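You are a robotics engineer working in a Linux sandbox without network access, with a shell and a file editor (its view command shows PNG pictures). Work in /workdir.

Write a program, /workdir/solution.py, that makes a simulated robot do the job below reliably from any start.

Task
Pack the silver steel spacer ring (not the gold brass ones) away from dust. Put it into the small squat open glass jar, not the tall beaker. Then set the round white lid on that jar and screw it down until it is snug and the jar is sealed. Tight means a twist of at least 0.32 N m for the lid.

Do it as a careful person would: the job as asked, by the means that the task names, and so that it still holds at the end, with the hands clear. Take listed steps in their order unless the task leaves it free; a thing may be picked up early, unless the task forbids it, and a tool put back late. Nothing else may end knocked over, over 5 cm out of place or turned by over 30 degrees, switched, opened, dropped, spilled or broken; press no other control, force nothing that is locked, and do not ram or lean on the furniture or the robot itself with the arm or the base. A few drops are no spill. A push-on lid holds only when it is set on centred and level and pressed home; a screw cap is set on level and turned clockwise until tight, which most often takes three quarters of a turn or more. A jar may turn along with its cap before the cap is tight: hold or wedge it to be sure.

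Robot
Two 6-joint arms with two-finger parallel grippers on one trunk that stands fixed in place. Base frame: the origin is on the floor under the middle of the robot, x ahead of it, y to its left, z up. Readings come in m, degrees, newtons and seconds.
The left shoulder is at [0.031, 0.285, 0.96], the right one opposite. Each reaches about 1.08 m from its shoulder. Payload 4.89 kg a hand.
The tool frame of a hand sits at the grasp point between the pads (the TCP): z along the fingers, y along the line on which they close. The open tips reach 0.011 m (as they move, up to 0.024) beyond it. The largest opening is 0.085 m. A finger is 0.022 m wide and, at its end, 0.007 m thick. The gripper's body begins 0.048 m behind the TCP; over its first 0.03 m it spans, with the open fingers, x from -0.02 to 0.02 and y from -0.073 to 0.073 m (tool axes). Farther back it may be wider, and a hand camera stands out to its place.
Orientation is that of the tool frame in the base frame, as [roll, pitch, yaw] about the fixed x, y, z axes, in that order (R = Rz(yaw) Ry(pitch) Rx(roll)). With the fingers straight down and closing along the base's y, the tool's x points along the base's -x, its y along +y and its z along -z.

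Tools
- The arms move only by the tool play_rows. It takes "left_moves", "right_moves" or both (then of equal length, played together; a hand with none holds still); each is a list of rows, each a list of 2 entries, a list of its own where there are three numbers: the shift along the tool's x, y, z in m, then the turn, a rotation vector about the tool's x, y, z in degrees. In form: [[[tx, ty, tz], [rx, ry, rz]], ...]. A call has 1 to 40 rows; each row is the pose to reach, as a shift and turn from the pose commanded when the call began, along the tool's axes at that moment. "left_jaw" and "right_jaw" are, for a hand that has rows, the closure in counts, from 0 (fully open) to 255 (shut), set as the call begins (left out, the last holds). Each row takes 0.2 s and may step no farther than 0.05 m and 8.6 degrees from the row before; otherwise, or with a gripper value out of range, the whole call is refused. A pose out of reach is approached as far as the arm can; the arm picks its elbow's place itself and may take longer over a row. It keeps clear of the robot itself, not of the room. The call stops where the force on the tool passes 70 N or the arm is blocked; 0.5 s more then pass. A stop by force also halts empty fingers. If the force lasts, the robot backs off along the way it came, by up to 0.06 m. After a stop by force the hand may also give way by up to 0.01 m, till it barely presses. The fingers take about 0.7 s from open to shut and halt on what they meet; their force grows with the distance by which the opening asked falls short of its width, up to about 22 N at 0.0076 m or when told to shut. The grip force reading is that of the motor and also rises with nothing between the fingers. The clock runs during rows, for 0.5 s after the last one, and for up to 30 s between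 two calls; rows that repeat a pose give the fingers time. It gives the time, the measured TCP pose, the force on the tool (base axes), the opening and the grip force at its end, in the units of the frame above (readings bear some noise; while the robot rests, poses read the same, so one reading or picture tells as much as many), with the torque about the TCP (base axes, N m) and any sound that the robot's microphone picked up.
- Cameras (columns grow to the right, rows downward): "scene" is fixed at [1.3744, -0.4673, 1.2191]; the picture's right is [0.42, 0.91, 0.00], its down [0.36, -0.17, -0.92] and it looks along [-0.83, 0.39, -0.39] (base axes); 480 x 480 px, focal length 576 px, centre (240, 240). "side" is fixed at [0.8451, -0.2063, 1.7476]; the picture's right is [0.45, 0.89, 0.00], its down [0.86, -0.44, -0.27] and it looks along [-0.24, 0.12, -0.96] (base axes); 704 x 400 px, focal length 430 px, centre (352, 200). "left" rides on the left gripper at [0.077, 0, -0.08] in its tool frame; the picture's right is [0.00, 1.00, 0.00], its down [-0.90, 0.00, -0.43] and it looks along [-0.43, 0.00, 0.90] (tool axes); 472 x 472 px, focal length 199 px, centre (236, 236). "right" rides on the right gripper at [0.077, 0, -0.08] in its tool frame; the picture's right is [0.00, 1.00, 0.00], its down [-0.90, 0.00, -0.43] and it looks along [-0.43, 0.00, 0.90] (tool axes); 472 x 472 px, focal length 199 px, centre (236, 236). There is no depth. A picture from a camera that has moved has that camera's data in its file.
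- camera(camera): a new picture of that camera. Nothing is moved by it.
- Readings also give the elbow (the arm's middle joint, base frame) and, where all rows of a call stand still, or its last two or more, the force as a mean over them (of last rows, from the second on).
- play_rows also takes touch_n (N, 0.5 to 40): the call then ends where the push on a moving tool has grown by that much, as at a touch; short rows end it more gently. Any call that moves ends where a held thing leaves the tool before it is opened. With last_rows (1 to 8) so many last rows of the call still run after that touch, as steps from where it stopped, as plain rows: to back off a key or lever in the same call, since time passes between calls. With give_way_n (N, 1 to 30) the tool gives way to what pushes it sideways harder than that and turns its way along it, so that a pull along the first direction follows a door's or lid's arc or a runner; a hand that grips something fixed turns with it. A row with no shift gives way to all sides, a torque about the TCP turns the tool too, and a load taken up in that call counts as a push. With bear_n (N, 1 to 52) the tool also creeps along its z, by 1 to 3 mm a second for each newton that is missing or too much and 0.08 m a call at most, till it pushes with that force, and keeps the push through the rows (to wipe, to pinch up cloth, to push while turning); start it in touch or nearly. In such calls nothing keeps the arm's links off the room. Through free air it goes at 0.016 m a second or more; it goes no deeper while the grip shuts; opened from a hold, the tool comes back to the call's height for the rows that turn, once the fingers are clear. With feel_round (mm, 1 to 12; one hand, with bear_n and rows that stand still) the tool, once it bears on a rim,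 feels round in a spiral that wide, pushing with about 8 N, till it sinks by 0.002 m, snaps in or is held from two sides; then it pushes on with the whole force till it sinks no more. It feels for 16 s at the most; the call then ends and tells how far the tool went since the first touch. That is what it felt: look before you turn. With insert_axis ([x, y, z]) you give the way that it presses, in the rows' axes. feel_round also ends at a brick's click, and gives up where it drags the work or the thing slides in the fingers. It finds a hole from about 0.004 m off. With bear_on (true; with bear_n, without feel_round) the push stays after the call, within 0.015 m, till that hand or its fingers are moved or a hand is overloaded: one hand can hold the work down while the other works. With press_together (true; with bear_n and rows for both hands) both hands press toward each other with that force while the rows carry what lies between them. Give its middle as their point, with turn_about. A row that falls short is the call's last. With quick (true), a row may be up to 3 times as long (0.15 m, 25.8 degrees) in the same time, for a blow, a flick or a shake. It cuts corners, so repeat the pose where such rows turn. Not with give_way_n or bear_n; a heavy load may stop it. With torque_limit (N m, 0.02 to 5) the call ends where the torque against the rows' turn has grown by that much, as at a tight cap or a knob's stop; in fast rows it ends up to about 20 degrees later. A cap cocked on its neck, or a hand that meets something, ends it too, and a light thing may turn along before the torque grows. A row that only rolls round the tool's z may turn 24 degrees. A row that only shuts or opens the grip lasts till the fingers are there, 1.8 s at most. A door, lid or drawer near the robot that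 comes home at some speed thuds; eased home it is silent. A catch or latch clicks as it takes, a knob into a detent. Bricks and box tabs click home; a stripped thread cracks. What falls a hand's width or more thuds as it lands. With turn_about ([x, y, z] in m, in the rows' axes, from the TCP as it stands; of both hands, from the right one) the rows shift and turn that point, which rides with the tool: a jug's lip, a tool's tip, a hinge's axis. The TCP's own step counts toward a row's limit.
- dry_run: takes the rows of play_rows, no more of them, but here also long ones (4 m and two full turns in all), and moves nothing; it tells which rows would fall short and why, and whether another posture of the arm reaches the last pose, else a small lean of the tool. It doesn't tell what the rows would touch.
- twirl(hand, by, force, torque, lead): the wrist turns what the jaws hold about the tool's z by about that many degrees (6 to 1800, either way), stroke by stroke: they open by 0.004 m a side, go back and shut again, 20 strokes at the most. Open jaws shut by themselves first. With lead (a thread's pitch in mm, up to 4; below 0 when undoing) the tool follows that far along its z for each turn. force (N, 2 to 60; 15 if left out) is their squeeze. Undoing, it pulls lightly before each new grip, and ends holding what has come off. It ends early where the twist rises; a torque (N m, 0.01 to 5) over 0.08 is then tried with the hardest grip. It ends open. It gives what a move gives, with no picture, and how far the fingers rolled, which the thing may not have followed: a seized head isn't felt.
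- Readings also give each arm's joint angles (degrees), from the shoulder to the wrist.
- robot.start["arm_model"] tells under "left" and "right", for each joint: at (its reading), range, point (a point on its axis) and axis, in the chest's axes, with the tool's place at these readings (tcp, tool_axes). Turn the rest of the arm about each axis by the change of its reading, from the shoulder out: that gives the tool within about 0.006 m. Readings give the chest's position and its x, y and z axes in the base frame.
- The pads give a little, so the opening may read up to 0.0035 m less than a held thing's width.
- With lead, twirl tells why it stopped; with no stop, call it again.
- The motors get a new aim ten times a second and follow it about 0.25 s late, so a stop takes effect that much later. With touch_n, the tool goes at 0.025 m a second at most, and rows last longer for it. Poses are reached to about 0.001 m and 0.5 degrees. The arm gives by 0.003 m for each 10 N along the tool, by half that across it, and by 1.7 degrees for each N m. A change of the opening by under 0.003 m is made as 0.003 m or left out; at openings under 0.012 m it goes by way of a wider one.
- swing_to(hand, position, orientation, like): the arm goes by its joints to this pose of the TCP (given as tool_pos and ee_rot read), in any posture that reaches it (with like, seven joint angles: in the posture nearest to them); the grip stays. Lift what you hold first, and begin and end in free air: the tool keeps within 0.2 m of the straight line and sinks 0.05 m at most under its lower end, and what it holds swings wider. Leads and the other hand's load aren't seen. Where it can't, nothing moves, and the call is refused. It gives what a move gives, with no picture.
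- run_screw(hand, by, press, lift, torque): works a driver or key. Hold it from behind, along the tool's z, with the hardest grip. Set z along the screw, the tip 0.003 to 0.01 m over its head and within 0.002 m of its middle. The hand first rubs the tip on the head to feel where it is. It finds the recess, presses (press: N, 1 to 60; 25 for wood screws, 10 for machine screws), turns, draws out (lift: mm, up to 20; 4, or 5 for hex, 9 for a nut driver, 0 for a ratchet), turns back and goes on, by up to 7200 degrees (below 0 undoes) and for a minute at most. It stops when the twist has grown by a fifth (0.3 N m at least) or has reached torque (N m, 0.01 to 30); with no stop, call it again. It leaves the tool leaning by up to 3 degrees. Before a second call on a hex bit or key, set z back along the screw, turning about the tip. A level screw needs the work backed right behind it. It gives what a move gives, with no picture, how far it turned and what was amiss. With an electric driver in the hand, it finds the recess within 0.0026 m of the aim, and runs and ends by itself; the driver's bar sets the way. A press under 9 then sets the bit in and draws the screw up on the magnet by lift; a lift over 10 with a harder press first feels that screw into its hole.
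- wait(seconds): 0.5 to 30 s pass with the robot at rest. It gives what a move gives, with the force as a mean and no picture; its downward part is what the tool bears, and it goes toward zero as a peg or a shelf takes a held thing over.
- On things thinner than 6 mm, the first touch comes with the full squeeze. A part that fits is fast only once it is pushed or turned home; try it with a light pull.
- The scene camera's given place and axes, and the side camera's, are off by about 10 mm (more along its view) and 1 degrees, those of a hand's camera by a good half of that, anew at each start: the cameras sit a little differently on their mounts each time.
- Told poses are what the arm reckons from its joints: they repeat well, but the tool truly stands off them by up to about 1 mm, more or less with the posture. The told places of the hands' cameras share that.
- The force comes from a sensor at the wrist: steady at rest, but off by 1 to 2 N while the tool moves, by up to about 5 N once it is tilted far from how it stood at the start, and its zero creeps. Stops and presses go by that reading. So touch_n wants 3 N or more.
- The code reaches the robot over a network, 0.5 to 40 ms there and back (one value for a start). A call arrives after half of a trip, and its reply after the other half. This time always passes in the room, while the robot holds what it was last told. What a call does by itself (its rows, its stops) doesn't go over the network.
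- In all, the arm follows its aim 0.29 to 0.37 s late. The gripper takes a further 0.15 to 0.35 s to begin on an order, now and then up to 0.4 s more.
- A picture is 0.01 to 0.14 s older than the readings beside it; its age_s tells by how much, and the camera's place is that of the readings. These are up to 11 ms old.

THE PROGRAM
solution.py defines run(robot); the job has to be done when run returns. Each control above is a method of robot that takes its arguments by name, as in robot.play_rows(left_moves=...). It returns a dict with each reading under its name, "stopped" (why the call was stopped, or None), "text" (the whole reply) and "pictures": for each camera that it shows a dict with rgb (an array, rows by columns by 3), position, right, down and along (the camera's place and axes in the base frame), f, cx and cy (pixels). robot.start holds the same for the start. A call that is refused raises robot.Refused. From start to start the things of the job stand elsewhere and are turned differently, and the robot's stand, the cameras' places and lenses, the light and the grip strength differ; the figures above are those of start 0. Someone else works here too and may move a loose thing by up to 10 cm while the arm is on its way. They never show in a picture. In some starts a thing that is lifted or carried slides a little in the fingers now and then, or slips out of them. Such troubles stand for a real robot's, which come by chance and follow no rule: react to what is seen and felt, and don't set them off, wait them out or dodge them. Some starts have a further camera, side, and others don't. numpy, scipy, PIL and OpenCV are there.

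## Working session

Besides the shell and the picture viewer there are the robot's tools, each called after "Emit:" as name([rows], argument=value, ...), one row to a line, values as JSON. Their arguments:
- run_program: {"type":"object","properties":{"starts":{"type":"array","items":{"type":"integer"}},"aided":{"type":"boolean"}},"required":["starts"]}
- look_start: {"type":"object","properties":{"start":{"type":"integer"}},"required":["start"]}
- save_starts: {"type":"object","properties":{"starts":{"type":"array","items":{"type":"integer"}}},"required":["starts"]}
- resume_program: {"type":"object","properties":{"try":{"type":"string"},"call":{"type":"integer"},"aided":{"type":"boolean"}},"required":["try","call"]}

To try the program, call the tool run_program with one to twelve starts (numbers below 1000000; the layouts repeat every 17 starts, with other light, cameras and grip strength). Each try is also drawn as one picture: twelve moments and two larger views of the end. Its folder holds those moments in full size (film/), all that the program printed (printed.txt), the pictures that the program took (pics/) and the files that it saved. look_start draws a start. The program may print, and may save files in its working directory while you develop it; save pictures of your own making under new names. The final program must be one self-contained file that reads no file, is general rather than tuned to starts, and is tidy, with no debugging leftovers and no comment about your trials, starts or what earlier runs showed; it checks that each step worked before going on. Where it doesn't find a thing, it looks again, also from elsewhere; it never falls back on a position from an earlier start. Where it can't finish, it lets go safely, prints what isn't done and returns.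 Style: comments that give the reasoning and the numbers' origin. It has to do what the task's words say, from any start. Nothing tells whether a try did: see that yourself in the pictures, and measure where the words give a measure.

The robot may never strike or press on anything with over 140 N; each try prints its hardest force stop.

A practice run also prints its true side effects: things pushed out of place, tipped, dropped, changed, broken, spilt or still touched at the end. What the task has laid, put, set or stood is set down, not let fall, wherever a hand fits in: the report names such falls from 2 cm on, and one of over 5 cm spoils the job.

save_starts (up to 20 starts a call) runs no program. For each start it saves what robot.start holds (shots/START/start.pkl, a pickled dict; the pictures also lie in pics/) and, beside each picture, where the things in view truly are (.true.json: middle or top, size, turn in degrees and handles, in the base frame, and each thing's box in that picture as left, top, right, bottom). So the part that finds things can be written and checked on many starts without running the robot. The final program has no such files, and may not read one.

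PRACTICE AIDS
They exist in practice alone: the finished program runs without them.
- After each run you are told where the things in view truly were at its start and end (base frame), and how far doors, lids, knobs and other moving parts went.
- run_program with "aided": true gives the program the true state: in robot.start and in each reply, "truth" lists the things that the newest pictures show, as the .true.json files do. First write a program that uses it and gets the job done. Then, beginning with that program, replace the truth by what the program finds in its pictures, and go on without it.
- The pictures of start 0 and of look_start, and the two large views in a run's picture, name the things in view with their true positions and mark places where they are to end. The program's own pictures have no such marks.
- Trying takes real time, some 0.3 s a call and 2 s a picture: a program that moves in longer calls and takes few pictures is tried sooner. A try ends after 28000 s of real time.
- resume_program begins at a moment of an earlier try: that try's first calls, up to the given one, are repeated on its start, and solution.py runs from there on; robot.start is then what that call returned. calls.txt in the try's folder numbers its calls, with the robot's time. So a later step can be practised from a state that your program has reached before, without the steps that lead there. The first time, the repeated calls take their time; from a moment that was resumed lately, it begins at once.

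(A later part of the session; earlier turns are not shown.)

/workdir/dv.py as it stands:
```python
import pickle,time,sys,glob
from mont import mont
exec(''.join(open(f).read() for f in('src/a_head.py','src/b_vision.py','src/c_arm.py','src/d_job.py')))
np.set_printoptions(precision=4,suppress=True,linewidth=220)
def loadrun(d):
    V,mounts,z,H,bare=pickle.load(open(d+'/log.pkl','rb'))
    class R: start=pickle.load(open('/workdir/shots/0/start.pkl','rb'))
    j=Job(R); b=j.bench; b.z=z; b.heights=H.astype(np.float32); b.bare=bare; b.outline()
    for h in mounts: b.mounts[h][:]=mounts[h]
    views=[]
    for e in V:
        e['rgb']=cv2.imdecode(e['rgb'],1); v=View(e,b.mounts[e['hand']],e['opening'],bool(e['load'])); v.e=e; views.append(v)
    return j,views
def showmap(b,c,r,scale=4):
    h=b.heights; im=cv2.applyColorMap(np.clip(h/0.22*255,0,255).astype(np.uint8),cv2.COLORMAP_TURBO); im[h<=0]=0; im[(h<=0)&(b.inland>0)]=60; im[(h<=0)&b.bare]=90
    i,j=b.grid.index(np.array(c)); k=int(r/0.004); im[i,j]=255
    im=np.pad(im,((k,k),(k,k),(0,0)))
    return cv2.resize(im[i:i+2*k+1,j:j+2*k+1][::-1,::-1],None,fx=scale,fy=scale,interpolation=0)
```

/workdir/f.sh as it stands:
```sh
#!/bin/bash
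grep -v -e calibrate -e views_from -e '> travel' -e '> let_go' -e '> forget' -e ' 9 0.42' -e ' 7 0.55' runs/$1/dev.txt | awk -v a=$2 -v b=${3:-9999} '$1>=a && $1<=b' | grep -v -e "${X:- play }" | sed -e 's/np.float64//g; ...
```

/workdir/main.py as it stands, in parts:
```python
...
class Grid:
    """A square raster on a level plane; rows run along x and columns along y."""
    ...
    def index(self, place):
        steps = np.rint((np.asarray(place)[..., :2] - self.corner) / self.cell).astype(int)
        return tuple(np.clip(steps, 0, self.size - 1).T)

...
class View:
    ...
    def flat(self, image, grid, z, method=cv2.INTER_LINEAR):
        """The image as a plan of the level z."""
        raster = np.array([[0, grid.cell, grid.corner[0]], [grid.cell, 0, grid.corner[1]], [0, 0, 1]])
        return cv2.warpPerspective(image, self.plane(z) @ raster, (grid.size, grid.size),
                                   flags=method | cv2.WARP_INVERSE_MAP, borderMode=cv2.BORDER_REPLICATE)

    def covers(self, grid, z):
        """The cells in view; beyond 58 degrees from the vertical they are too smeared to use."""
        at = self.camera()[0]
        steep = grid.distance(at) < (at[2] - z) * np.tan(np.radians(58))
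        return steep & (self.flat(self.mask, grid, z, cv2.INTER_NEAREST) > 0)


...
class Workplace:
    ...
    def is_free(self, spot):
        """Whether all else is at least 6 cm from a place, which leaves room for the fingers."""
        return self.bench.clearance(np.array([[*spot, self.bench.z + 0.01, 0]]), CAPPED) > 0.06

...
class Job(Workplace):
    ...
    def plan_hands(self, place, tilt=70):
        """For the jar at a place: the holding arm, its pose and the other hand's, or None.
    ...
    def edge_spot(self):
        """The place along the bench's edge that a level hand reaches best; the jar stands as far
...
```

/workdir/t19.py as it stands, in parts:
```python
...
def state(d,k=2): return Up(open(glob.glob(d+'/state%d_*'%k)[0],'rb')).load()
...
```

Emit:
run_program(starts=[12,14,15,16,9,10,34,39,42,45,38,40], aided=true)

```text
start 12: the program ran to its end; ended at 568 s after 263 calls; force stops 0; side effects: none; picture: runs/026_start12/film.png
truly, at the start (base frame, m): steel spacer middle [0.892, -0.197, 0.765], turned -159.0 degrees; crystal jar middle [0.76, 0.183, 0.786], turned 0.0 degrees
truly, at the end (base frame, m): steel spacer middle [0.761, 0.184, 0.769], turned -146.0 degrees; crystal jar middle [0.761, 0.184, 0.786], turned -3.0 degrees
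truly, parts that move: upper mirror knob turns from 0 (shut) to 120 (open) degrees: 0 at the start, 0 to 0 on the way, 0 at the end; lower mirror knob turns from 0 (shut) to 120 (open) degrees: 0 at the start, 0 to 0 on the way, 0 at the end; waveplate lever turns from 0 (shut) to 46 (open) degrees: -0 at the start, -0 to -0 on the way, -0 at the end; filter wheel turns from 0 (shut) to 270 (open) degrees: 0 at the start, 0 to 0 on the way, 0 at the end
Once more: the jaws missed the steel spacer
The spacer is in the jar; the lid was turned 267 degrees, to 0.54 N m.

start 14: the program ran to its end; ended at 552 s after 257 calls; force stops 0; side effects: none; picture: runs/026_start14/film.png
truly, at the start (base frame, m): steel spacer middle [0.771, -0.244, 0.765], turned 102.0 degrees; crystal jar middle [0.745, 0.009, 0.786], turned 132.0 degrees
truly, at the end (base frame, m): steel spacer middle [0.744, 0.01, 0.769], turned 132.0 degrees; crystal jar middle [0.745, 0.009, 0.786], turned 133.0 degrees
truly, parts that move: upper mirror knob turns from 0 (shut) to 120 (open) degrees: 0 at the start, 0 to 0 on the way, 0 at the end; lower mirror knob turns from 0 (shut) to 120 (open) degrees: 0 at the start, 0 to 0 on the way, 0 at the end; waveplate lever turns from 0 (shut) to 46 (open) degrees: -0 at the start, -0 to -0 on the way, -0 at the end
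Once more: the lid has been moved
The spacer is in the jar; the lid was turned 261 degrees, to 0.48 N m.

start 15: the program ran to its end; ended at 440 s after 204 calls; force stops 0; side effects: none; picture: runs/026_start15/film.png
truly, at the start (base frame, m): steel spacer middle [0.855, -0.22, 0.765], turned -133.0 degrees; crystal jar middle [0.762, -0.023, 0.786], turned -119.0 degrees
truly, at the end (base frame, m): steel spacer middle [0.762, -0.024, 0.769], turned -107.0 degrees; crystal jar middle [0.761, -0.025, 0.786], turned -120.0 degrees
truly, parts that move: upper mirror knob turns from 0 (shut) to 120 (open) degrees: 0 at the start, 0 to 0 on the way, 0 at the end; lower mirror knob turns from 0 (shut) to 120 (open) degrees: 0 at the start, 0 to 0 on the way, 0 at the end; waveplate lever turns from 0 (shut) to 46 (open) degrees: -0 at the start, -0 to -0 on the way, -0 at the end; filter wheel turns from 0 (shut) to 270 (open) degrees: 0 at the start, 0 to 0 on the way, 0 at the end; beam shutter slides from 0 (shut) to 25 (open) mm: 0 at the start, 0 to 0 on the way, 0 at the end
The spacer is in the jar; the lid was turned 262 degrees, to 0.49 N m.

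start 16: the program ran to its end; ended at 439 s after 205 calls; force stops 0; side effects: none; picture: runs/026_start16/film.png
truly, at the start (base frame, m): steel spacer middle [0.826, 0.079, 0.765], turned -123.0 degrees; crystal jar middle [0.898, 0.129, 0.786], turned 49.0 degrees
truly, at the end (base frame, m): steel spacer middle [0.899, 0.127, 0.769], turned -106.0 degrees; crystal jar middle [0.899, 0.128, 0.786], turned 49.0 degrees
truly, parts that move: upper mirror knob turns from 0 (shut) to 120 (open) degrees: 0 at the start, 0 to 0 on the way, 0 at the end; lower mirror knob turns from 0 (shut) to 120 (open) degrees: 0 at the start, 0 to 0 on the way, 0 at the end
The spacer is in the jar; the lid was turned 261 degrees, to 0.48 N m.

start 9: the program ran to its end; ended at 553 s after 264 calls; force stops 0; side effects: none; picture: runs/026_start9/film.png
truly, at the start (base frame, m): steel spacer middle [0.907, -0.165, 0.765], turned 14.0 degrees; crystal jar middle [0.791, 0.223, 0.786], turned -9.0 degrees
truly, at the end (base frame, m): steel spacer middle [0.792, 0.223, 0.769], turned 46.0 degrees; crystal jar middle [0.791, 0.223, 0.786], turned -9.0 degrees
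truly, parts that move: upper mirror knob turns from 0 (shut) to 120 (open) degrees: 0 at the start, 0 to 0 on the way, 0 at the end; lower mirror knob turns from 0 (shut) to 120 (open) degrees: 0 at the start, 0 to 0 on the way, 0 at the end; waveplate lever turns from 0 (shut) to 46 (open) degrees: -0 at the start, -0 to -0 on the way, -0 at the end
Once more: the right arm stopped short (stopped in row 8 (right hand): the held thing left the tool; the commanded pose is now the measured one)
The spacer is in the jar; the lid was turned 262 degrees, to 0.50 N m.

start 10: the program ran to its end; ended at 1035 s after 532 calls; force stops 0; side effects: none; picture: runs/026_start10/film.png
truly, at the start (base frame, m): steel spacer middle [0.929, -0.075, 0.765], turned -118.0 degrees; crystal jar middle [0.798, 0.199, 0.786], turned -177.0 degrees
truly, at the end (base frame, m): steel spacer middle [0.801, 0.201, 0.769], turned 99.0 degrees; crystal jar middle [0.799, 0.2, 0.786], turned 177.0 degrees
truly, parts that move: upper mirror knob turns from 0 (shut) to 120 (open) degrees: 0 at the start, 0 to 0 on the way, 0 at the end; lower mirror knob turns from 0 (shut) to 120 (open) degrees: 0 at the start, 0 to 0 on the way, 0 at the end; waveplate lever turns from 0 (shut) to 46 (open) degrees: -0 at the start, -0 to -0 on the way, -0 at the end
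Once more: the jaws missed the steel spacer
Once more: the left arm stopped short (stopped in row 6 (left hand): the held thing left the tool; the commanded pose is now the measured one)
Once more: the left arm stopped short (stopped in row 5 (left hand): the held thing left the tool; the commanded pose is now the measured one)
Once more: the spacer did not enter the jar's mouth
Once more: the left arm stopped short (stopped in row 7 (left hand): the held thing left the tool; the commanded pose is now the measured one)
Once more: the left arm stopped short (stopped in row 5 (left hand): the held thing left the tool; the commanded pose is now the measured one)
The spacer is in the jar; the lid was turned 270 degrees, to 0.52 N m.

start 34: the program ran to its end; ended at 468 s after 212 calls; force stops 0; side effects: none; picture: runs/026_start34/film.png
truly, at the start (base frame, m): steel spacer middle [0.814, -0.4, 0.765], turned 159.0 degrees; crystal jar middle [0.73, 0.132, 0.786], turned -114.0 degrees
truly, at the end (base frame, m): steel spacer middle [0.728, 0.131, 0.769], turned -170.0 degrees; crystal jar middle [0.73, 0.131, 0.786], turned -114.0 degrees
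truly, parts that move: waveplate lever turns from 0 (shut) to 46 (open) degrees: -0 at the start, -0 to -0 on the way, -0 at the end; upper mirror knob turns from 0 (shut) to 120 (open) degrees: 0 at the start, 0 to 0 on the way, 0 at the end; lower mirror knob turns from 0 (shut) to 120 (open) degrees: 0 at the start, 0 to 0 on the way, 0 at the end; filter wheel turns from 0 (shut) to 270 (open) degrees: 0 at the start, 0 to 0 on the way, 0 at the end; beam shutter slides from 0 (shut) to 25 (open) mm: 0 at the start, 0 to 0 on the way, 0 at the end; pump line valve knob turns from 0 (shut) to 90 (open) degrees: 0 at the start, 0 to 0 on the way, 0 at the end
The spacer is in the jar; the lid was turned 262 degrees, to 0.48 N m.

start 39: the program ran to its end; ended at 1114 s after 537 calls; force stops 0; side effects: none; picture: runs/026_start39/film.png
truly, at the start (base frame, m): steel spacer middle [0.588, -0.1, 0.765], turned -19.0 degrees; crystal jar middle [0.246, 0.15, 0.786], turned 131.0 degrees; lid middle [0.535, 0.585, 0.943], turned -90.0 degrees; upper mirror knob middle [0.517, -0.032, 0.862], turned to 0.0 degrees (shut 0.0, open 120.0); deionised water bottle middle [0.535, 0.585, 0.854], turned -90.0 degrees; waveplate lever middle [0.564, -0.229, 0.854], turned to -0.0 degrees (shut 0.0, open 46.0); lab beaker middle [0.535, 0.49, 0.807], turned -90.0 degrees; lower mirror knob middle [0.541, -0.008, 0.828], turned to 0.0 degrees (shut 0.0, open 120.0); acrylic cleaner dish middle [0.621, 0.463, 0.772], turned -90.0 degrees; vent valve knob middle [0.732, 0.49, 0.819], turned to 0.0 degrees (shut 0.0, open 90.0); pump line valve knob middle [0.732, 0.415, 0.819], turned to 0.0 degrees (shut 0.0, open 90.0); thumbscrew middle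 [0.508, 0.333, 0.775], turned -90.0 degrees; sensor dust cap middle [0.771, -0.051, 0.845], turned -90.0 degrees; wiping sponge middle [0.61, 0.335, 0.776]; cured mirror middle [0.483, -0.2, 0.768], turned -98.0 degrees; thumbscrew middle [0.532, 0.31, 0.775], turned -90.0 degrees
truly, at the end (base frame, m): steel spacer middle [0.635, -0.112, 0.765], turned -179.0 degrees; crystal jar middle [0.246, 0.15, 0.786], turned 131.0 degrees; beam shutter middle [0.56, -0.492, 0.865], slid to 0.0 (shut 0.0, open 0.025); filter wheel middle [0.584, -0.418, 0.845], turned to 0.0 degrees (shut 0.0, open 270.0); lab beaker middle [0.535, 0.49, 0.807], turned -90.0 degrees; deionised water bottle middle [0.535, 0.585, 0.854], turned -90.0 degrees; waveplate lever middle [0.564, -0.229, 0.854], turned to -0.0 degrees (shut 0.0, open 46.0); thumbscrew middle [0.508, 0.333, 0.775], turned -90.0 degrees; hex key middle [0.485, -0.34, 0.762], turned -90.0 degrees; thumbscrew middle [0.532, 0.31, 0.775], turned -90.0 degrees; thumbscrew middle [0.508, 0.287, 0.775], turned -90.0 degrees; screw tray middle [0.52, 0.3, 0.771], turned -90.0 degrees; beam block on its post middle [0.72, -0.41, 0.825], turned 0.0 degrees; wiping sponge middle [0.61, 0.335, 0.776]; acrylic cleaner dish middle [0.621, 0.463, 0.772], turned -90.0 degrees; red filter on its post middle [0.72, -0.485, 0.822], turned 0.0 degrees
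truly, parts that move: upper mirror knob turns from 0 (shut) to 120 (open) degrees: 0 at the start, 0 to 0 on the way, 0 at the end; waveplate lever turns from 0 (shut) to 46 (open) degrees: -0 at the start, -0 to -0 on the way, -0 at the end; lower mirror knob turns from 0 (shut) to 120 (open) degrees: 0 at the start, 0 to 0 on the way, 0 at the end; vent valve knob turns from 0 (shut) to 90 (open) degrees: 0 at the start, 0 to 0 on the way, 0 at the end; pump line valve knob turns from 0 (shut) to 90 (open) degrees: 0 at the start, 0 to 0 on the way, 0 at the end; filter wheel turns from 0 (shut) to 270 (open) degrees: 0 at the start, 0 to 0 on the way, 0 at the end; pump button slides from 0 (shut) to 4 (open) mm: -0 at the start, -0 to -0 on the way, -0 at the end; bath timer dial turns from 0 (shut) to 180 (open) degrees: 0 at the start, 0 to 0 on the way, 0 at the end
Once more: the left arm stopped short (stopped in row 5 (left hand): the held thing left the tool; the commanded pose is now the measured one)
Once more: the left arm stopped short (stopped in row 6 (left hand): the held thing left the tool; the commanded pose is now the measured one)
Once more: the fingers did not come down beside the steel spacer
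Once more: the fingers did not come down beside the steel spacer
Once more: the fingers did not come down beside the steel spacer
Once more: the fingers did not come down beside the steel spacer
Once more: the fingers did not come down beside the steel spacer
Once more: the fingers did not come down beside the steel spacer
Stopped: eight attempts failed. Not done: putting the spacer in the jar, setting the lid on, screwing the lid tight, putting the jar back.

start 42: the program ran to its end; ended at 645 s after 319 calls; force stops 0; side effects: none; picture: runs/026_start42/film.png
truly, at the start (base frame, m): steel spacer middle [0.961, 0.631, 0.765], turned -15.0 degrees; crystal jar middle [0.594, 0.59, 0.786], turned 158.0 degrees
truly, at the end (base frame, m): steel spacer middle [0.594, 0.589, 0.769], turned -48.0 degrees; crystal jar middle [0.594, 0.589, 0.786], turned 155.0 degrees; lid middle [0.594, 0.589, 0.81], turned 45.0 degrees
truly, parts that move: upper mirror knob turns from 0 (shut) to 120 (open) degrees: 0 at the start, 0 to 0 on the way, 0 at the end; lower mirror knob turns from 0 (shut) to 120 (open) degrees: 0 at the start, 0 to 0 on the way, 0 at the end; waveplate lever turns from 0 (shut) to 46 (open) degrees: -0 at the start, -0 to -0 on the way, -0 at the end; filter wheel turns from 0 (shut) to 270 (open) degrees: 0 at the start, 0 to 0 on the way, 0 at the end; beam shutter slides from 0 (shut) to 25 (open) mm: 0 at the start, 0 to 0 on the way, 0 at the end
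Once more: no way to bring both hands to the jar
Once more: no way to bring both hands to the jar
The spacer is in the jar; the lid was turned 265 degrees, to 0.50 N m.

start 45: the program ran to its end; ended at 573 s after 259 calls; force stops 0; side effects: none; picture: runs/026_start45/film.png
truly, at the start (base frame, m): steel spacer middle [0.908, -0.154, 0.765], turned 51.0 degrees; crystal jar middle [0.983, 0.333, 0.786], turned -131.0 degrees
truly, at the end (base frame, m): steel spacer middle [0.983, 0.331, 0.769], turned 78.0 degrees; crystal jar middle [0.984, 0.332, 0.786], turned -131.0 degrees
truly, parts that move: upper mirror knob turns from 0 (shut) to 120 (open) degrees: 0 at the start, 0 to 0 on the way, 0 at the end; lower mirror knob turns from 0 (shut) to 120 (open) degrees: 0 at the start, 0 to 0 on the way, 0 at the end; waveplate lever turns from 0 (shut) to 46 (open) degrees: -0 at the start, -0 to -0 on the way, -0 at the end; pump line valve knob turns from 0 (shut) to 90 (open) degrees: 0 at the start, 0 to 0 on the way, 0 at the end; vent valve knob turns from 0 (shut) to 90 (open) degrees: 0 at the start, 0 to 0 on the way, 0 at the end
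The spacer is in the jar; the lid was turned 262 degrees, to 0.49 N m.

start 38: the program ran to its end; ended at 476 s after 215 calls; force stops 0; side effects: none; picture: runs/026_start38/film.png
truly, at the start (base frame, m): steel spacer middle [0.78, -0.084, 0.765], turned -83.0 degrees; crystal jar middle [0.81, 0.025, 0.786], turned 100.0 degrees
truly, at the end (base frame, m): steel spacer middle [0.806, 0.022, 0.769], turned -91.0 degrees; crystal jar middle [0.808, 0.023, 0.786], turned 101.0 degrees
truly, parts that move: upper mirror knob turns from 0 (shut) to 120 (open) degrees: 0 at the start, 0 to 0 on the way, 0 at the end; lower mirror knob turns from 0 (shut) to 120 (open) degrees: 0 at the start, 0 to 0 on the way, 0 at the end; waveplate lever turns from 0 (shut) to 46 (open) degrees: -0 at the start, -0 to -0 on the way, -0 at the end
The spacer is in the jar; the lid was turned 261 degrees, to 0.49 N m.

start 40: the program ran to its end; ended at 983 s after 467 calls; force stops 0; side effects: none; picture: runs/026_start40/film.png
truly, at the start (base frame, m): steel spacer middle [0.969, -0.378, 0.765], turned 160.0 degrees; crystal jar middle [0.807, 0.077, 0.786], turned -142.0 degrees
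truly, at the end (base frame, m): steel spacer middle [0.807, 0.078, 0.769], turned -167.0 degrees; crystal jar middle [0.808, 0.077, 0.786], turned -142.0 degrees
truly, parts that move: upper mirror knob turns from 0 (shut) to 120 (open) degrees: 0 at the start, 0 to 0 on the way, 0 at the end; lower mirror knob turns from 0 (shut) to 120 (open) degrees: 0 at the start, 0 to 0 on the way, 0 at the end; waveplate lever turns from 0 (shut) to 46 (open) degrees: -0 at the start, -0 to -0 on the way, -0 at the end; filter wheel turns from 0 (shut) to 270 (open) degrees: 0 at the start, 0 to 0 on the way, 0 at the end; beam shutter slides from 0 (shut) to 25 (open) mm: 0 at the start, 0 to 0 on the way, 0 at the end
Once more: the right arm stopped short (stopped in row 16 (right hand): the held thing left the tool; the commanded pose is now the measured one)
Once more: the right arm stopped short (stopped in row 7 (right hand): the held thing left the tool; the commanded pose is now the measured one)
The spacer is in the jar; the lid was turned 262 degrees, to 0.51 N m.
```

```bash
cd /workdir; X=zzz W=170 ./f.sh 026_start39 120 420 | grep -v -e 'jaw:' | cut -c1-170 | head -70
```

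```text
 139.4 play l 32 {} [0.6397 0.2195 0.9994] [-179.6 -0.1 -59.0] F [0.3 -0.8 0.1] Tz 0.02 w 0.0852 0.1 
 157.4 > scan [0.503 0.0446]
 174.6 play l 16 {} [0.5031 0.0448 0.9992] [-179.8 0.0 -0.2] F [0.1 -0.8 0.4] Tz -0.01 w 0.0852 0.1 
 192.6 see jar 9 0.01 [0.29 0.506 0.059]
 192.6 > scan [0.2495 0.147 ]
 213.5 play l 18 {} [0.2501 0.1473 0.995 ] [179.9 0.2 -95.2] F [0.2 -0.9 0.5] Tz -0.01 w 0.0852 0.1 
 231.5 see jar 9 0.01 [0.78 ERR 0.0 -0.9]
 231.5 = look_into_jar -889
 231.5 > scan [ 0.5882 -0.0961]
 251.6 play l 29 {} [0.4796 0.4188 1.0963] [179.8 0.2 179.8] F [0.1 -0.5 0.0] Tz -0.01 w 0.0852 0.1 
 252.9 play l 3 {} [0.4802 0.4199 1.0952] [179.9 -0.2 -179.9] F [0.5 -0.5 0.2] Tz 0.01 w 0.0852 0.1 
 258.0 play r 22 {} [ 0.5902 -0.0964 0.9959] [-179.8 -0.4 71.1] F [-0.3 0.5 0.7] Tz -0.01 w 0.0852 0.1 
 259.3 play r 3 {} [ 0.5878 -0.0958 0.995 ] [179.9 0.0 71.6] F [0.3 0.9 0.5] Tz -0.02 w 0.0852 0.1 
 277.3 see steel spacer 9 0.01 [0.77 ERR -0.1 0.1]
 277.3 = plan_carry left [ 0.5879 -0.0999 0.7893 74.4337 0.  0. ] 0.0008
 277.3 > grasp left steel spacer [ 0.5879 -0.0999 0.7893 74.4337 0. 0. ]
 299.9 play r 26 {} [ 0.4799 -0.4199 1.0921] [179.8 -0.1 -179.8] F [-0.5 0.5 -0.1] Tz -0.03 w 0.0852 0.1 
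 306.9 play l 31 {} [ 0.6027 -0.0515 0.9141] [179.8 0.1 -105.6] F [0.4 -0.3 0.0] Tz 0.02 w 0.036 0.1 
 306.9 see steel spacer 1 0.008 [0.51 ERR -0.4 -0.5]
 308.6 play l 5 {} [ 0.5867 -0.1001 0.9141] [-179.9 -0.3 -105.5] F [0.6 -0.6 -0.2] Tz 0.02 w 0.036 0.0 
 308.6 = sight steel spacer [ 0.5876 -0.1005 0.7893 74.4337 0.  0. ] cer [ 0.588 -0.1 0.765] y-19 t0 jar [0.246 0.15 0.786] y131 t0 lid [0.4 0.13 0.766] y-90 t0
 314.1 play l 24 {touch_n: 5} [ 0.588 -0.1006 0.8047] [-179.5 0.0 -105.6] F [0.7 -0.8 0.5] Tz 0.0 w 0.036 0.0 
 315.8 play l 5 {touch_n: 5} [ 0.588 -0.1 0.7945] [179.8 0.0 -105.5] F [0.4 -0.8 -0.1] Tz 0.03 w 0.036 0.0 
 319.4 play l 21 {touch_n: 4} [ 0.5874 -0.1002 0.7827] [179.8 0.1 -105.6] F [0.1 -0.7 0.8] Tz 0.02 w 0.036 0.1 ["row 15 left hand: TOUCH
 319.4 = feel_down -0.0029757151065190612
 320.6 play l 3 {} [ 0.5876 -0.1011 0.7863] [179.8 0.1 -105.6] F [0.0 -0.9 -0.1] Tz 0.02 w 0.036 0.0 
 321.9 = felt_at 0.7598230769230769 0.7599
 323.6 play l 5 {} [ 0.5876 -0.1008 0.8069] [179.9 0.0 -105.6] F [0.3 -0.6 -0.7] Tz 0.01 w 0.0 16.8 [row 5 left hand: the held thing left the tool
 323.6 ! pack Hitchthe left arm stopped short row 5 left hand: the held thing left the tool
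 326.9 play l 7 {} [ 0.5873 -0.1009 0.8898] [179.9 0.0 -105.6] F [0.4 -0.8 -0.4] Tz 0.0 w 0.0307 0.0 
 326.9 > pack
 326.9 > scan [0.246 0.1491]
 335.2 play l 29 {} [0.2458 0.1486 0.9893] [179.9 0.1 -95.5] F [0.3 -0.7 0.0] Tz 0.0 w 0.0852 0.1 
 353.2 see jar 9 0.01 [0.78 ERR 0.2 -1.0]
 353.2 = look_into_jar -886
 353.2 > scan [ 0.5877 -0.1004]
 375.6 play l 29 {} [0.4807 0.4207 1.0884] [-179.8 0.2 -180.0] F [0.4 -0.7 -0.4] Tz 0.0 w 0.0852 0.0 
 380.4 play r 21 {} [ 0.5869 -0.1006 0.9901] [179.7 0.1 71.1] F [0.4 -0.2 0.6] Tz -0.01 w 0.0852 0.1 
 398.4 see steel spacer 9 0.01 [0.76 ERR -0.2 0.2]
 398.4 = plan_carry left [ 0.5858 -0.0988 0.7864 79.3828 0.  0. ] 0.0007
 398.4 > grasp left steel spacer [ 0.5858 -0.0988 0.7864 79.3828 0. 0. ]
 417.8 play r 26 {} [ 0.4782 -0.4197 1.0888] [179.8 0.4 180.0] F [0.1 1.2 0.9] Tz -0.02 w 0.0852 0.1 
 419.1 play r 3 {} [ 0.4803 -0.4199 1.0899] [-180.0 -0.1 -180.0] F [0.1 0.2 0.6] Tz -0.01 w 0.0852 0.0 
```

```bash
cd /workdir && X=zzz W=170 ./f.sh 026_start39 420 700 | grep -v -e 'jaw:' -e 'play . [0-9]* {} .*0.085' | cut -c1-170 | head -50; cat > t25.py <<'E'
from dv import *
j,V=loadrun(sys.argv[1]); b=j.bench; c=np.array(eval(sys.argv[2])); t=float(sys.argv[3])
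m=showmap(b,c,0.2,4); W=[v for v in V if v.e['tag']=='sight']; v=min(W,key=lambda v:abs(v.e['t']-t))
S=[u for u in V if u.e['tag']=='views_from' and u.e['t']<t][-9:]; G=Grid(c,0.2,0.001)
pl=sum(u.flat(u.rgb,G,b.z+0.004)*u.covers(G,b.z)[...,None].astype(float) for u in S)/np.maximum(1,sum(u.covers(G,b.z) for u in S))[...,None]
cv2.imwrite('v/a.png',np.hstack([m[:400,:400],pl[::-1,::-1,::-1][:400,:400].astype(np.uint8),cv2.resize(v.rgb[...,::-1],(400,400))]))
E
python3 t25.py runs/026_start39 "(0.635,-0.112)" 700
```

```text
 426.0 play l 31 {} [ 0.5938 -0.049 0.9097] [179.7 -0.1 -100.8] F [-0.1 -0.8 0.1] Tz 0.01 w 0.0364 0.1 
 427.3 play l 3 {} [ 0.5949 -0.0499 0.9115] [180.0 0.1 -100.4] F [0.0 -0.1 -0.8] Tz -0.01 w 0.0364 0.2 
 427.3 see steel spacer 1 0.008 [0.68 ERR -0.7 -0.4]
 429.0 play l 5 {} [ 0.5856 -0.0999 0.9111] [180.0 0.1 -100.4] F [0.0 -0.3 -0.2] Tz -0.01 w 0.0364 0.0 
 429.0 = sight steel spacer [ 0.5853 -0.0994 0.7864 79.3828 0.  0. ] cer [ 0.586 -0.099 0.765] y-22 t0 jar [0.246 0.15 0.786] y131 t0 lid [0.4 0.13 0.766] y-90 t0
 434.5 play l 24 {touch_n: 5} [ 0.5851 -0.0992 0.8013] [-180.0 0.1 -100.9] F [-0.1 -0.5 -0.1] Tz 0.02 w 0.0364 0.0 
 436.3 play l 6 {touch_n: 5} [ 0.5849 -0.0991 0.7881] [-180.0 0.1 -100.9] F [0.3 -0.5 -0.4] Tz -0.01 w 0.0364 0.0 
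 438.8 play l 14 {touch_n: 4} [ 0.5853 -0.0999 0.7827] [180.0 0.1 -100.4] F [0.2 0.0 0.6] Tz 0.02 w 0.0367 0.4 ["row 10 left hand: TOUCH
 438.8 = feel_down -5.5266578011692324e-05
 440.1 play l 3 {} [ 0.5849 -0.0989 0.7856] [180.0 0.1 -100.4] F [0.2 -0.4 -0.5] Tz 0.01 w 0.0364 0.0 
 443.2 play l 5 {} [ 0.5849 -0.0991 0.806 ] [179.9 -0.4 -100.4] F [0.1 -0.2 -0.9] Tz -0.01 w 0.0244 20.7 
 445.1 play l 25 {} [ 0.5528 -0.0769 0.9251] [-179.8 -0.2 -114.3] F [0.5 -0.5 -0.5] Tz 0.0 w 0.0 17.2 [row 6 left hand: the held thing left the tool
 445.1 ! travel Hitchthe left arm stopped short row 6 left hand: the held thing left the tool
 445.1 ! sight Hitchthe left arm stopped short row 6 left hand: the held thing left the tool
 445.1 ! pack Hitchthe left arm stopped short row 6 left hand: the held thing left the tool
 446.5 > pack
 446.5 > scan [0.2462 0.149 ]
 472.1 see jar 9 0.01 [0.78 ERR 0.0 -0.9]
 472.1 = look_into_jar -888
 472.1 > scan [ 0.5526 -0.0775]
 514.8 > scan [ 0.6349 -0.1119]
 545.5 see steel spacer 9 0.01 [0.81 ERR -0.2 -0.1]
 545.5 = plan_carry right [ 0.633  -0.1118 0.7879 169.163  0.  10. ] 0.0048
 545.5 > grasp right steel spacer [ 0.633 -0.1118 0.7879 169.163 0. 10. ]
 568.2 play r 38 {} [ 0.6217 -0.1102 0.9899] [-179.9 -10.0 -10.8] F [0.4 0.8 0.4] Tz -0.02 w 0.036 0.1 
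 570.3 play r 7 {} [ 0.622 -0.1094 0.8677] [-179.9 -10.0 -10.8] F [0.3 0.8 1.2] Tz -0.03 w 0.036 0.0 
 570.3 see steel spacer 1 0.008 [0.58 ERR -1.2 0.0]
 571.6 play r 3 {} [ 0.6209 -0.1087 0.8676] [-179.9 -10.0 -10.8] F [0.4 1.2 1.3] Tz -0.04 w 0.036 0.0 
 571.6 = sight steel spacer [ 0.632  -0.1116 0.7879 169.163  0.  10. ] cer [ 0.635 -0.112 0.765] y-179 t180 jar [0.246 0.15 0.786] y131 t0 lid [0.4 0.13 0.766] y-90 t0
 575.5 play r 16 {touch_n: 5} [ 0.6316 -0.1124 0.8028] [-179.9 -10.0 -10.8] F [0.1 0.5 1.1] Tz 0.0 w 0.036 0.1 
 576.9 play r 6 {touch_n: 5} [ 0.6318 -0.1122 0.7963] [-179.9 -10.0 -10.8] F [0.2 0.6 1.0] Tz 0.0 w 0.0364 0.0 ["row 4 right hand: TOUCH
 576.9 = feel_down 0.011983795131898844
 576.9 ! grasp Hitchthe fingers did not come down beside the steel spacer
 576.9 ! pack Hitchthe fingers did not come down beside the steel spacer
 579.0 play r 7 {} [ 0.618 -0.1089 0.8901] [-179.9 -10.0 -10.8] F [0.4 1.1 0.3] Tz -0.03 w 0.036 0.1 
 579.0 > pack
 579.0 > scan [0.246 0.1491]
 586.6 play r 30 {} [ 0.4794 -0.4188 1.0911] [-179.9 -0.1 179.7] F [0.1 0.6 0.3] Tz -0.02 w 0.036 0.0 
 609.7 see jar 9 0.01 [0.78 ERR 0.2 -1.0]
 609.7 = look_into_jar -900
 609.7 > scan [ 0.6338 -0.112 ]
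 651.7 see steel spacer 9 0.01 [0.82 ERR -0.2 -0.1]
 651.7 = plan_carry left [ 0.633  -0.1118 0.7879 -188.7909 0.  10. ] 0.0057
 651.7 > grasp left steel spacer [ 0.633 -0.1118 0.7879 -188.7909 0. 10. ]
 680.9 play l 36 {} [ 0.6212 -0.1099 0.8673] [-179.9 -9.9 -8.8] F [0.7 -0.4 -0.7] Tz 0.03 w 0.036 0.0 
 680.9 see steel spacer 1 0.008 [0.68 ERR -1.1 -1.6]
 682.4 play l 3 {} [ 0.6206 -0.1114 0.8675] [-179.9 -9.9 -8.8] F [0.6 -0.1 -0.5] Tz 0.02 w 0.036 0.2 
 682.4 = sight steel spacer [ 0.632  -0.1133 0.7879 -188.7909 0.  10. ] cer [ 0.635 -0.112 0.765] y-179 t180 jar [0.246 0.15 0.786] y131 t0 lid [0.4 0.13 0.766] y-90 t0
 686.2 play l 16 {touch_n: 5} [ 0.6325 -0.114 0.8035] [-179.9 -9.9 -8.8] F [0.9 -0.5 -0.8] Tz 0.04 w 0.036 0.0 
 687.7 play l 6 {touch_n: 5} [ 0.632 -0.1134 0.796 ] [179.5 -10.2 -8.8] F [0.6 0.9 0.0] Tz 0.01 w 0.036 0.1 ["row 5 left hand: TOUCH
```

View /workdir/v/a.png

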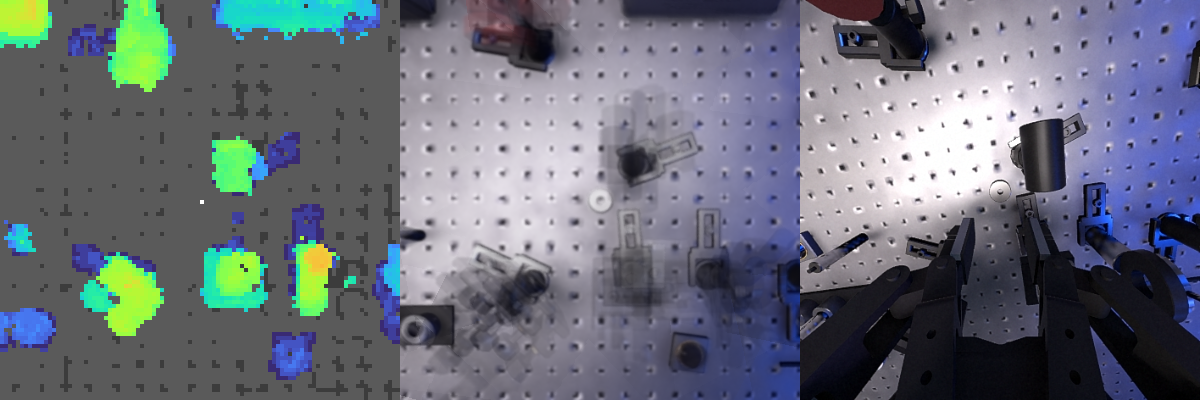

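```bash
cd /workdir && f(){ W=175 ./f.sh $@ | grep -v -e 'INHAND.*xx' ; }; t=$(grep -m1 '> seal' runs/026_start42/dev.txt | awk '{print $1}'); f 026_start42 $t | head -22; echo; t=$(grep -m1 'did not enter' runs/026_start10/dev.txt | awk '{print $1}'); X=zzz f 026_start10 $(python3 -c "print($t-32)") $t | tail -22; echo;  t=$(grep -m1 'jaws missed' runs/026_start12/dev.txt | awk '{print $1}'); f 026_start12 $(python3 -c "print($t-12)") $(python3 -c "print($t+110)")
```

```text
 357.6 > seal
 357.6 > scan [0.772 0.392]
 382.5 ! bring_jar_between_hands Hitchno way to bring both hands to the jar
 382.5 ! seal Hitchno way to bring both hands to the jar
 382.5 > seal
 382.5 > scan [0.852 0.312]
 414.8 ! bring_jar_between_hands Hitchno way to bring both hands to the jar
 414.8 ! seal Hitchno way to bring both hands to the jar
 414.8 > seal
 414.8 > scan [0.82 0.344]
 443.7 > carry jar with its lid [0.852 0.312]
 443.7 = plan_carry left [ 0.5958 0.5914 0.7979 26.7377 0.  0. ] 0.0174
 443.7 > grasp left jar with its lid [ 0.5958 0.5914 0.7979 26.7377 0. 0. ]
 464.9 see jar with its lid 1 0.008 [0.66 ERR 1.5 0.6]
 466.8 = sight jar with its lid [ 0.5945 0.5906 0.7979 26.7377 0.  0. ] cer [0.593 0.591 0.769] y-45 t0 jar [0.593 0.59 0.786] y158 t0 lid [0.593 0.59 0.813] y-50 t0
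 474.4 > set_down left [0.852 0.312]
 484.5 = feel_down -9.852373918983748e-05
 484.5 > release left 0.07
 487.8 = bring_jar_between_hands right [ 0.841  0.3019 0.7811 222.7454 0.  95. ] [ 0.852  0.312  0.8328 -90.2546 0.  0. ]
 496.2 > fold right True
 501.8 swin r 0 {} [ 0.6398 -0.4201 1.0912] [-179.5 -70.2 -0.4] F [-1.1 -1.7 -1.7] Tz 0.25 w 0.0851 0.1 
 512.1 see jar with its lid 1 0.008 [0.70 ERR -3.8 -2.6]

 550.9 see steel spacer 1 0.008 [0.81 ERR 0.1 0.1]
 552.3 play l 4 {} [0.8557 0.018 0.8218] [179.9 -0.2 -172.9] F [0.5 0.4 0.0] Tz -0.02 w 0.036 0.1 
 552.3 = sight steel spacer [0.8551 0.0181 0.7859 7.1567 0.  0. ] cer [0.855 0.018 0.765] y-105 t0 jar [0.798 0.199 0.786] y-177 t0 lid [0.9 0.03 0.766] y-90 t0
 554.3 play l 7 {touch_n: 5} [0.8553 0.0182 0.8007] [179.9 -0.2 -172.9] F [0.8 0.8 0.4] Tz -0.02 w 0.036 0.0 
 556.1 play l 6 {touch_n: 5} [0.8548 0.0182 0.7874] [-179.9 0.2 -172.9] F [0.9 0.0 0.2] Tz -0.02 w 0.036 0.0 
 558.5 play l 14 {touch_n: 4} [0.8549 0.0183 0.7823] [-179.9 0.2 -172.9] F [0.9 0.0 1.4] Tz -0.02 w 0.036 0.4 ["row 9 left hand: TOUCH
 558.5 = feel_down 2.326545193975793e-05
 559.8 play l 3 {} [0.8554 0.018 0.786 ] [179.8 -0.3 -172.4] F [0.7 0.5 0.4] Tz -0.02 w 0.036 0.0 
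 561.0 play l 1 {left_jaw: 255} [0.8554 0.018 0.786 ] [179.8 -0.3 -172.4] F [0.7 0.4 0.2] Tz -0.01 w 0.0248 36.9 
 562.6 play l 5 {} [0.8552 0.018 0.806 ] [179.8 -0.3 -172.4] F [0.8 0.5 -0.2] Tz -0.03 w 0.0248 36.3 
 565.9 play l 13 {} [0.8481 0.1934 0.8707] [-179.9 -0.4 172.3] F [0.6 0.0 -0.5] Tz -0.03 w 0.0241 37.1 
 565.9 INHAND steel spacer [-0.1 0.6 3.6] tilt 0
 565.9 see jar 1 0.008 [0.69 ERR -2.5 -0.1]
 567.6 play l 5 {} [0.7961 0.1985 0.8709] [-179.8 -0.1 172.3] F [1.0 0.1 -0.4] Tz -0.01 w 0.0241 36.9 
 567.6 = sight jar [ 0.7958 0.1989 0.836  -7.6195 0.  0.3 ] cer [0.796 0.199 0.846] y-113 t0 jar [0.798 0.199 0.786] y-177 t0 lid [0.9 0.03 0.766] y-90 t0
 569.4 play l 6 {touch_n: 5} [0.7962 0.1987 0.8506] [179.7 -0.1 172.3] F [0.6 0.2 -0.1] Tz -0.02 w 0.0241 37.0 
 570.8 play l 4 {touch_n: 5} [0.7953 0.1989 0.8441] [-179.9 -0.7 172.3] F [1.1 0.3 0.4] Tz 0.0 w 0.0241 36.8 
 572.3 play l 20 {touch_n: 4} [0.7953 0.199 0.8428] [-179.9 -0.7 172.3] F [1.3 0.5 1.1] Tz -0.01 w 0.0241 36.6 ["row 5 left hand: TOUCH
 572.3 = feel_down 0.006822932711732843
 573.9 play l 5 {} [0.796 0.1987 0.8825] [-179.9 -0.7 172.3] F [0.8 0.7 -0.5] Tz -0.02 w 0.0241 36.8 
 573.9 ! pack Hitch"the spacer did not enter the jars mouth"
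 573.9 > set_down left [0.76 0.12]

 185.5 see steel spacer 1 0.008 [0.56 ERR 1.7 -0.9]
 187.5 = sight steel spacer [ 0.8919 -0.1981 0.7877 5.9581 0.  -10. ] cer [ 0.865 -0.154 0.765] y-152 t0 jar [0.76 0.183 0.786] y0 t0 lid [0.9 0.03 0.766] y-90 t0
 194.5 = feel_down 0.00035851906671691136
 197.3 ! grasp Hitchthe jaws missed the steel spacer
 197.3 ! pack Hitchthe jaws missed the steel spacer
 201.1 > pack
 201.1 > scan [0.7588 0.1826]
 232.3 see jar 9 0.01 [0.71 ERR -1.1 -0.4]
 232.3 = look_into_jar -884
 232.3 > scan [ 0.8937 -0.1979]
 279.7 see steel spacer 9 0.01 [0.80 ERR -0.1 -0.9]
 279.7 = plan_carry right [ 0.8631 -0.1552 0.7879 9.2264 0.  -10. ] 0.0736
 279.7 > grasp right steel spacer [ 0.8631 -0.1552 0.7879 9.2264 0. -10. ]
 300.0 see steel spacer 1 0.008 [0.66 ERR 1.3 -0.2]
 302.0 = sight steel spacer [ 0.8645 -0.1545 0.7879 9.2264 0.  -10. ] cer [ 0.865 -0.154 0.765] y-152 t0 jar [0.76 0.183 0.786] y0 t0 lid [0.9 0.03 0.766] y-90 t0
```

```bash
cd /workdir && cat > t26.py <<'E'
from t19 import *
for d,k in(('runs/026_start42',3),('runs/026_start42',4),('runs/018_start8',3)):
    try: j=state(d,k)
    except Exception as e: print(d,k,e); continue
    b=j.bench; b.bumps=np.zeros((0,3)); inl=cv2.GaussianBlur(b.inland,(0,0),8); t=time.time()
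    print(d,k,j.edge_spot())
    for depth in(0.02,0.028,0.036,0.044,0.052):
        row=''
        for s in np.arange(-0.2,0.21,0.02):
            line=np.array([0.79,0.35])+s*np.array([0.7071,-0.7071])+np.outer(np.arange(-0.1,0.1,0.002),[0.7071,0.7071])
            p=line[np.argmin(abs(inl[b.grid.index(line)]-depth))]
            row+='#' if not j.is_free(p) else 'o' if j.plan_hands(p,95) else '.'
            if abs(s)<0.001: q=p
        print(depth,row,q,(q.sum())/1.4142)
    print(time.time()-t)
E
python3 t26.py
```

```text
runs/026_start42 3 [0.772 0.392]
0.02 ...oooooooooooooo.... [0.8027 0.3627] 0.8241094611794655
0.028 .........oo.o........ [0.807 0.367] 0.8301094611794655
0.036 ..................... [0.8112 0.3712] 0.8361094611794655
0.044 ..................... [0.8183 0.3783] 0.8461094611794655
0.052 ..................... [0.8225 0.3825] 0.8521094611794655
0.7296304702758789
runs/026_start42 4 [0.852 0.312]
0.02 .######ooooooooooo### [0.7985 0.3585] 0.8181094611794655
0.028 .#####..ooooooooo..## [0.8027 0.3627] 0.8241094611794655
0.036 ..####.............## [0.8112 0.3712] 0.8361094611794655
0.044 ..###...............# [0.814 0.374] 0.8401094611794655
0.052 ..................... [0.8183 0.3783] 0.8461094611794655
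0.506720781326294
runs/018_start8 3 [0.804 0.392]
0.02 ...oooo.#######ooo... [0.7985 0.3585] 0.8181094611794655
0.028 .........######...... [0.807 0.367] 0.8301094611794655
0.036 .........#####....... [0.8112 0.3712] 0.8361094611794655
0.044 .........#####....... [0.814 0.374] 0.8401094611794655
0.052 ............#........ [0.8225 0.3825] 0.8521094611794655
0.58909010887146
```

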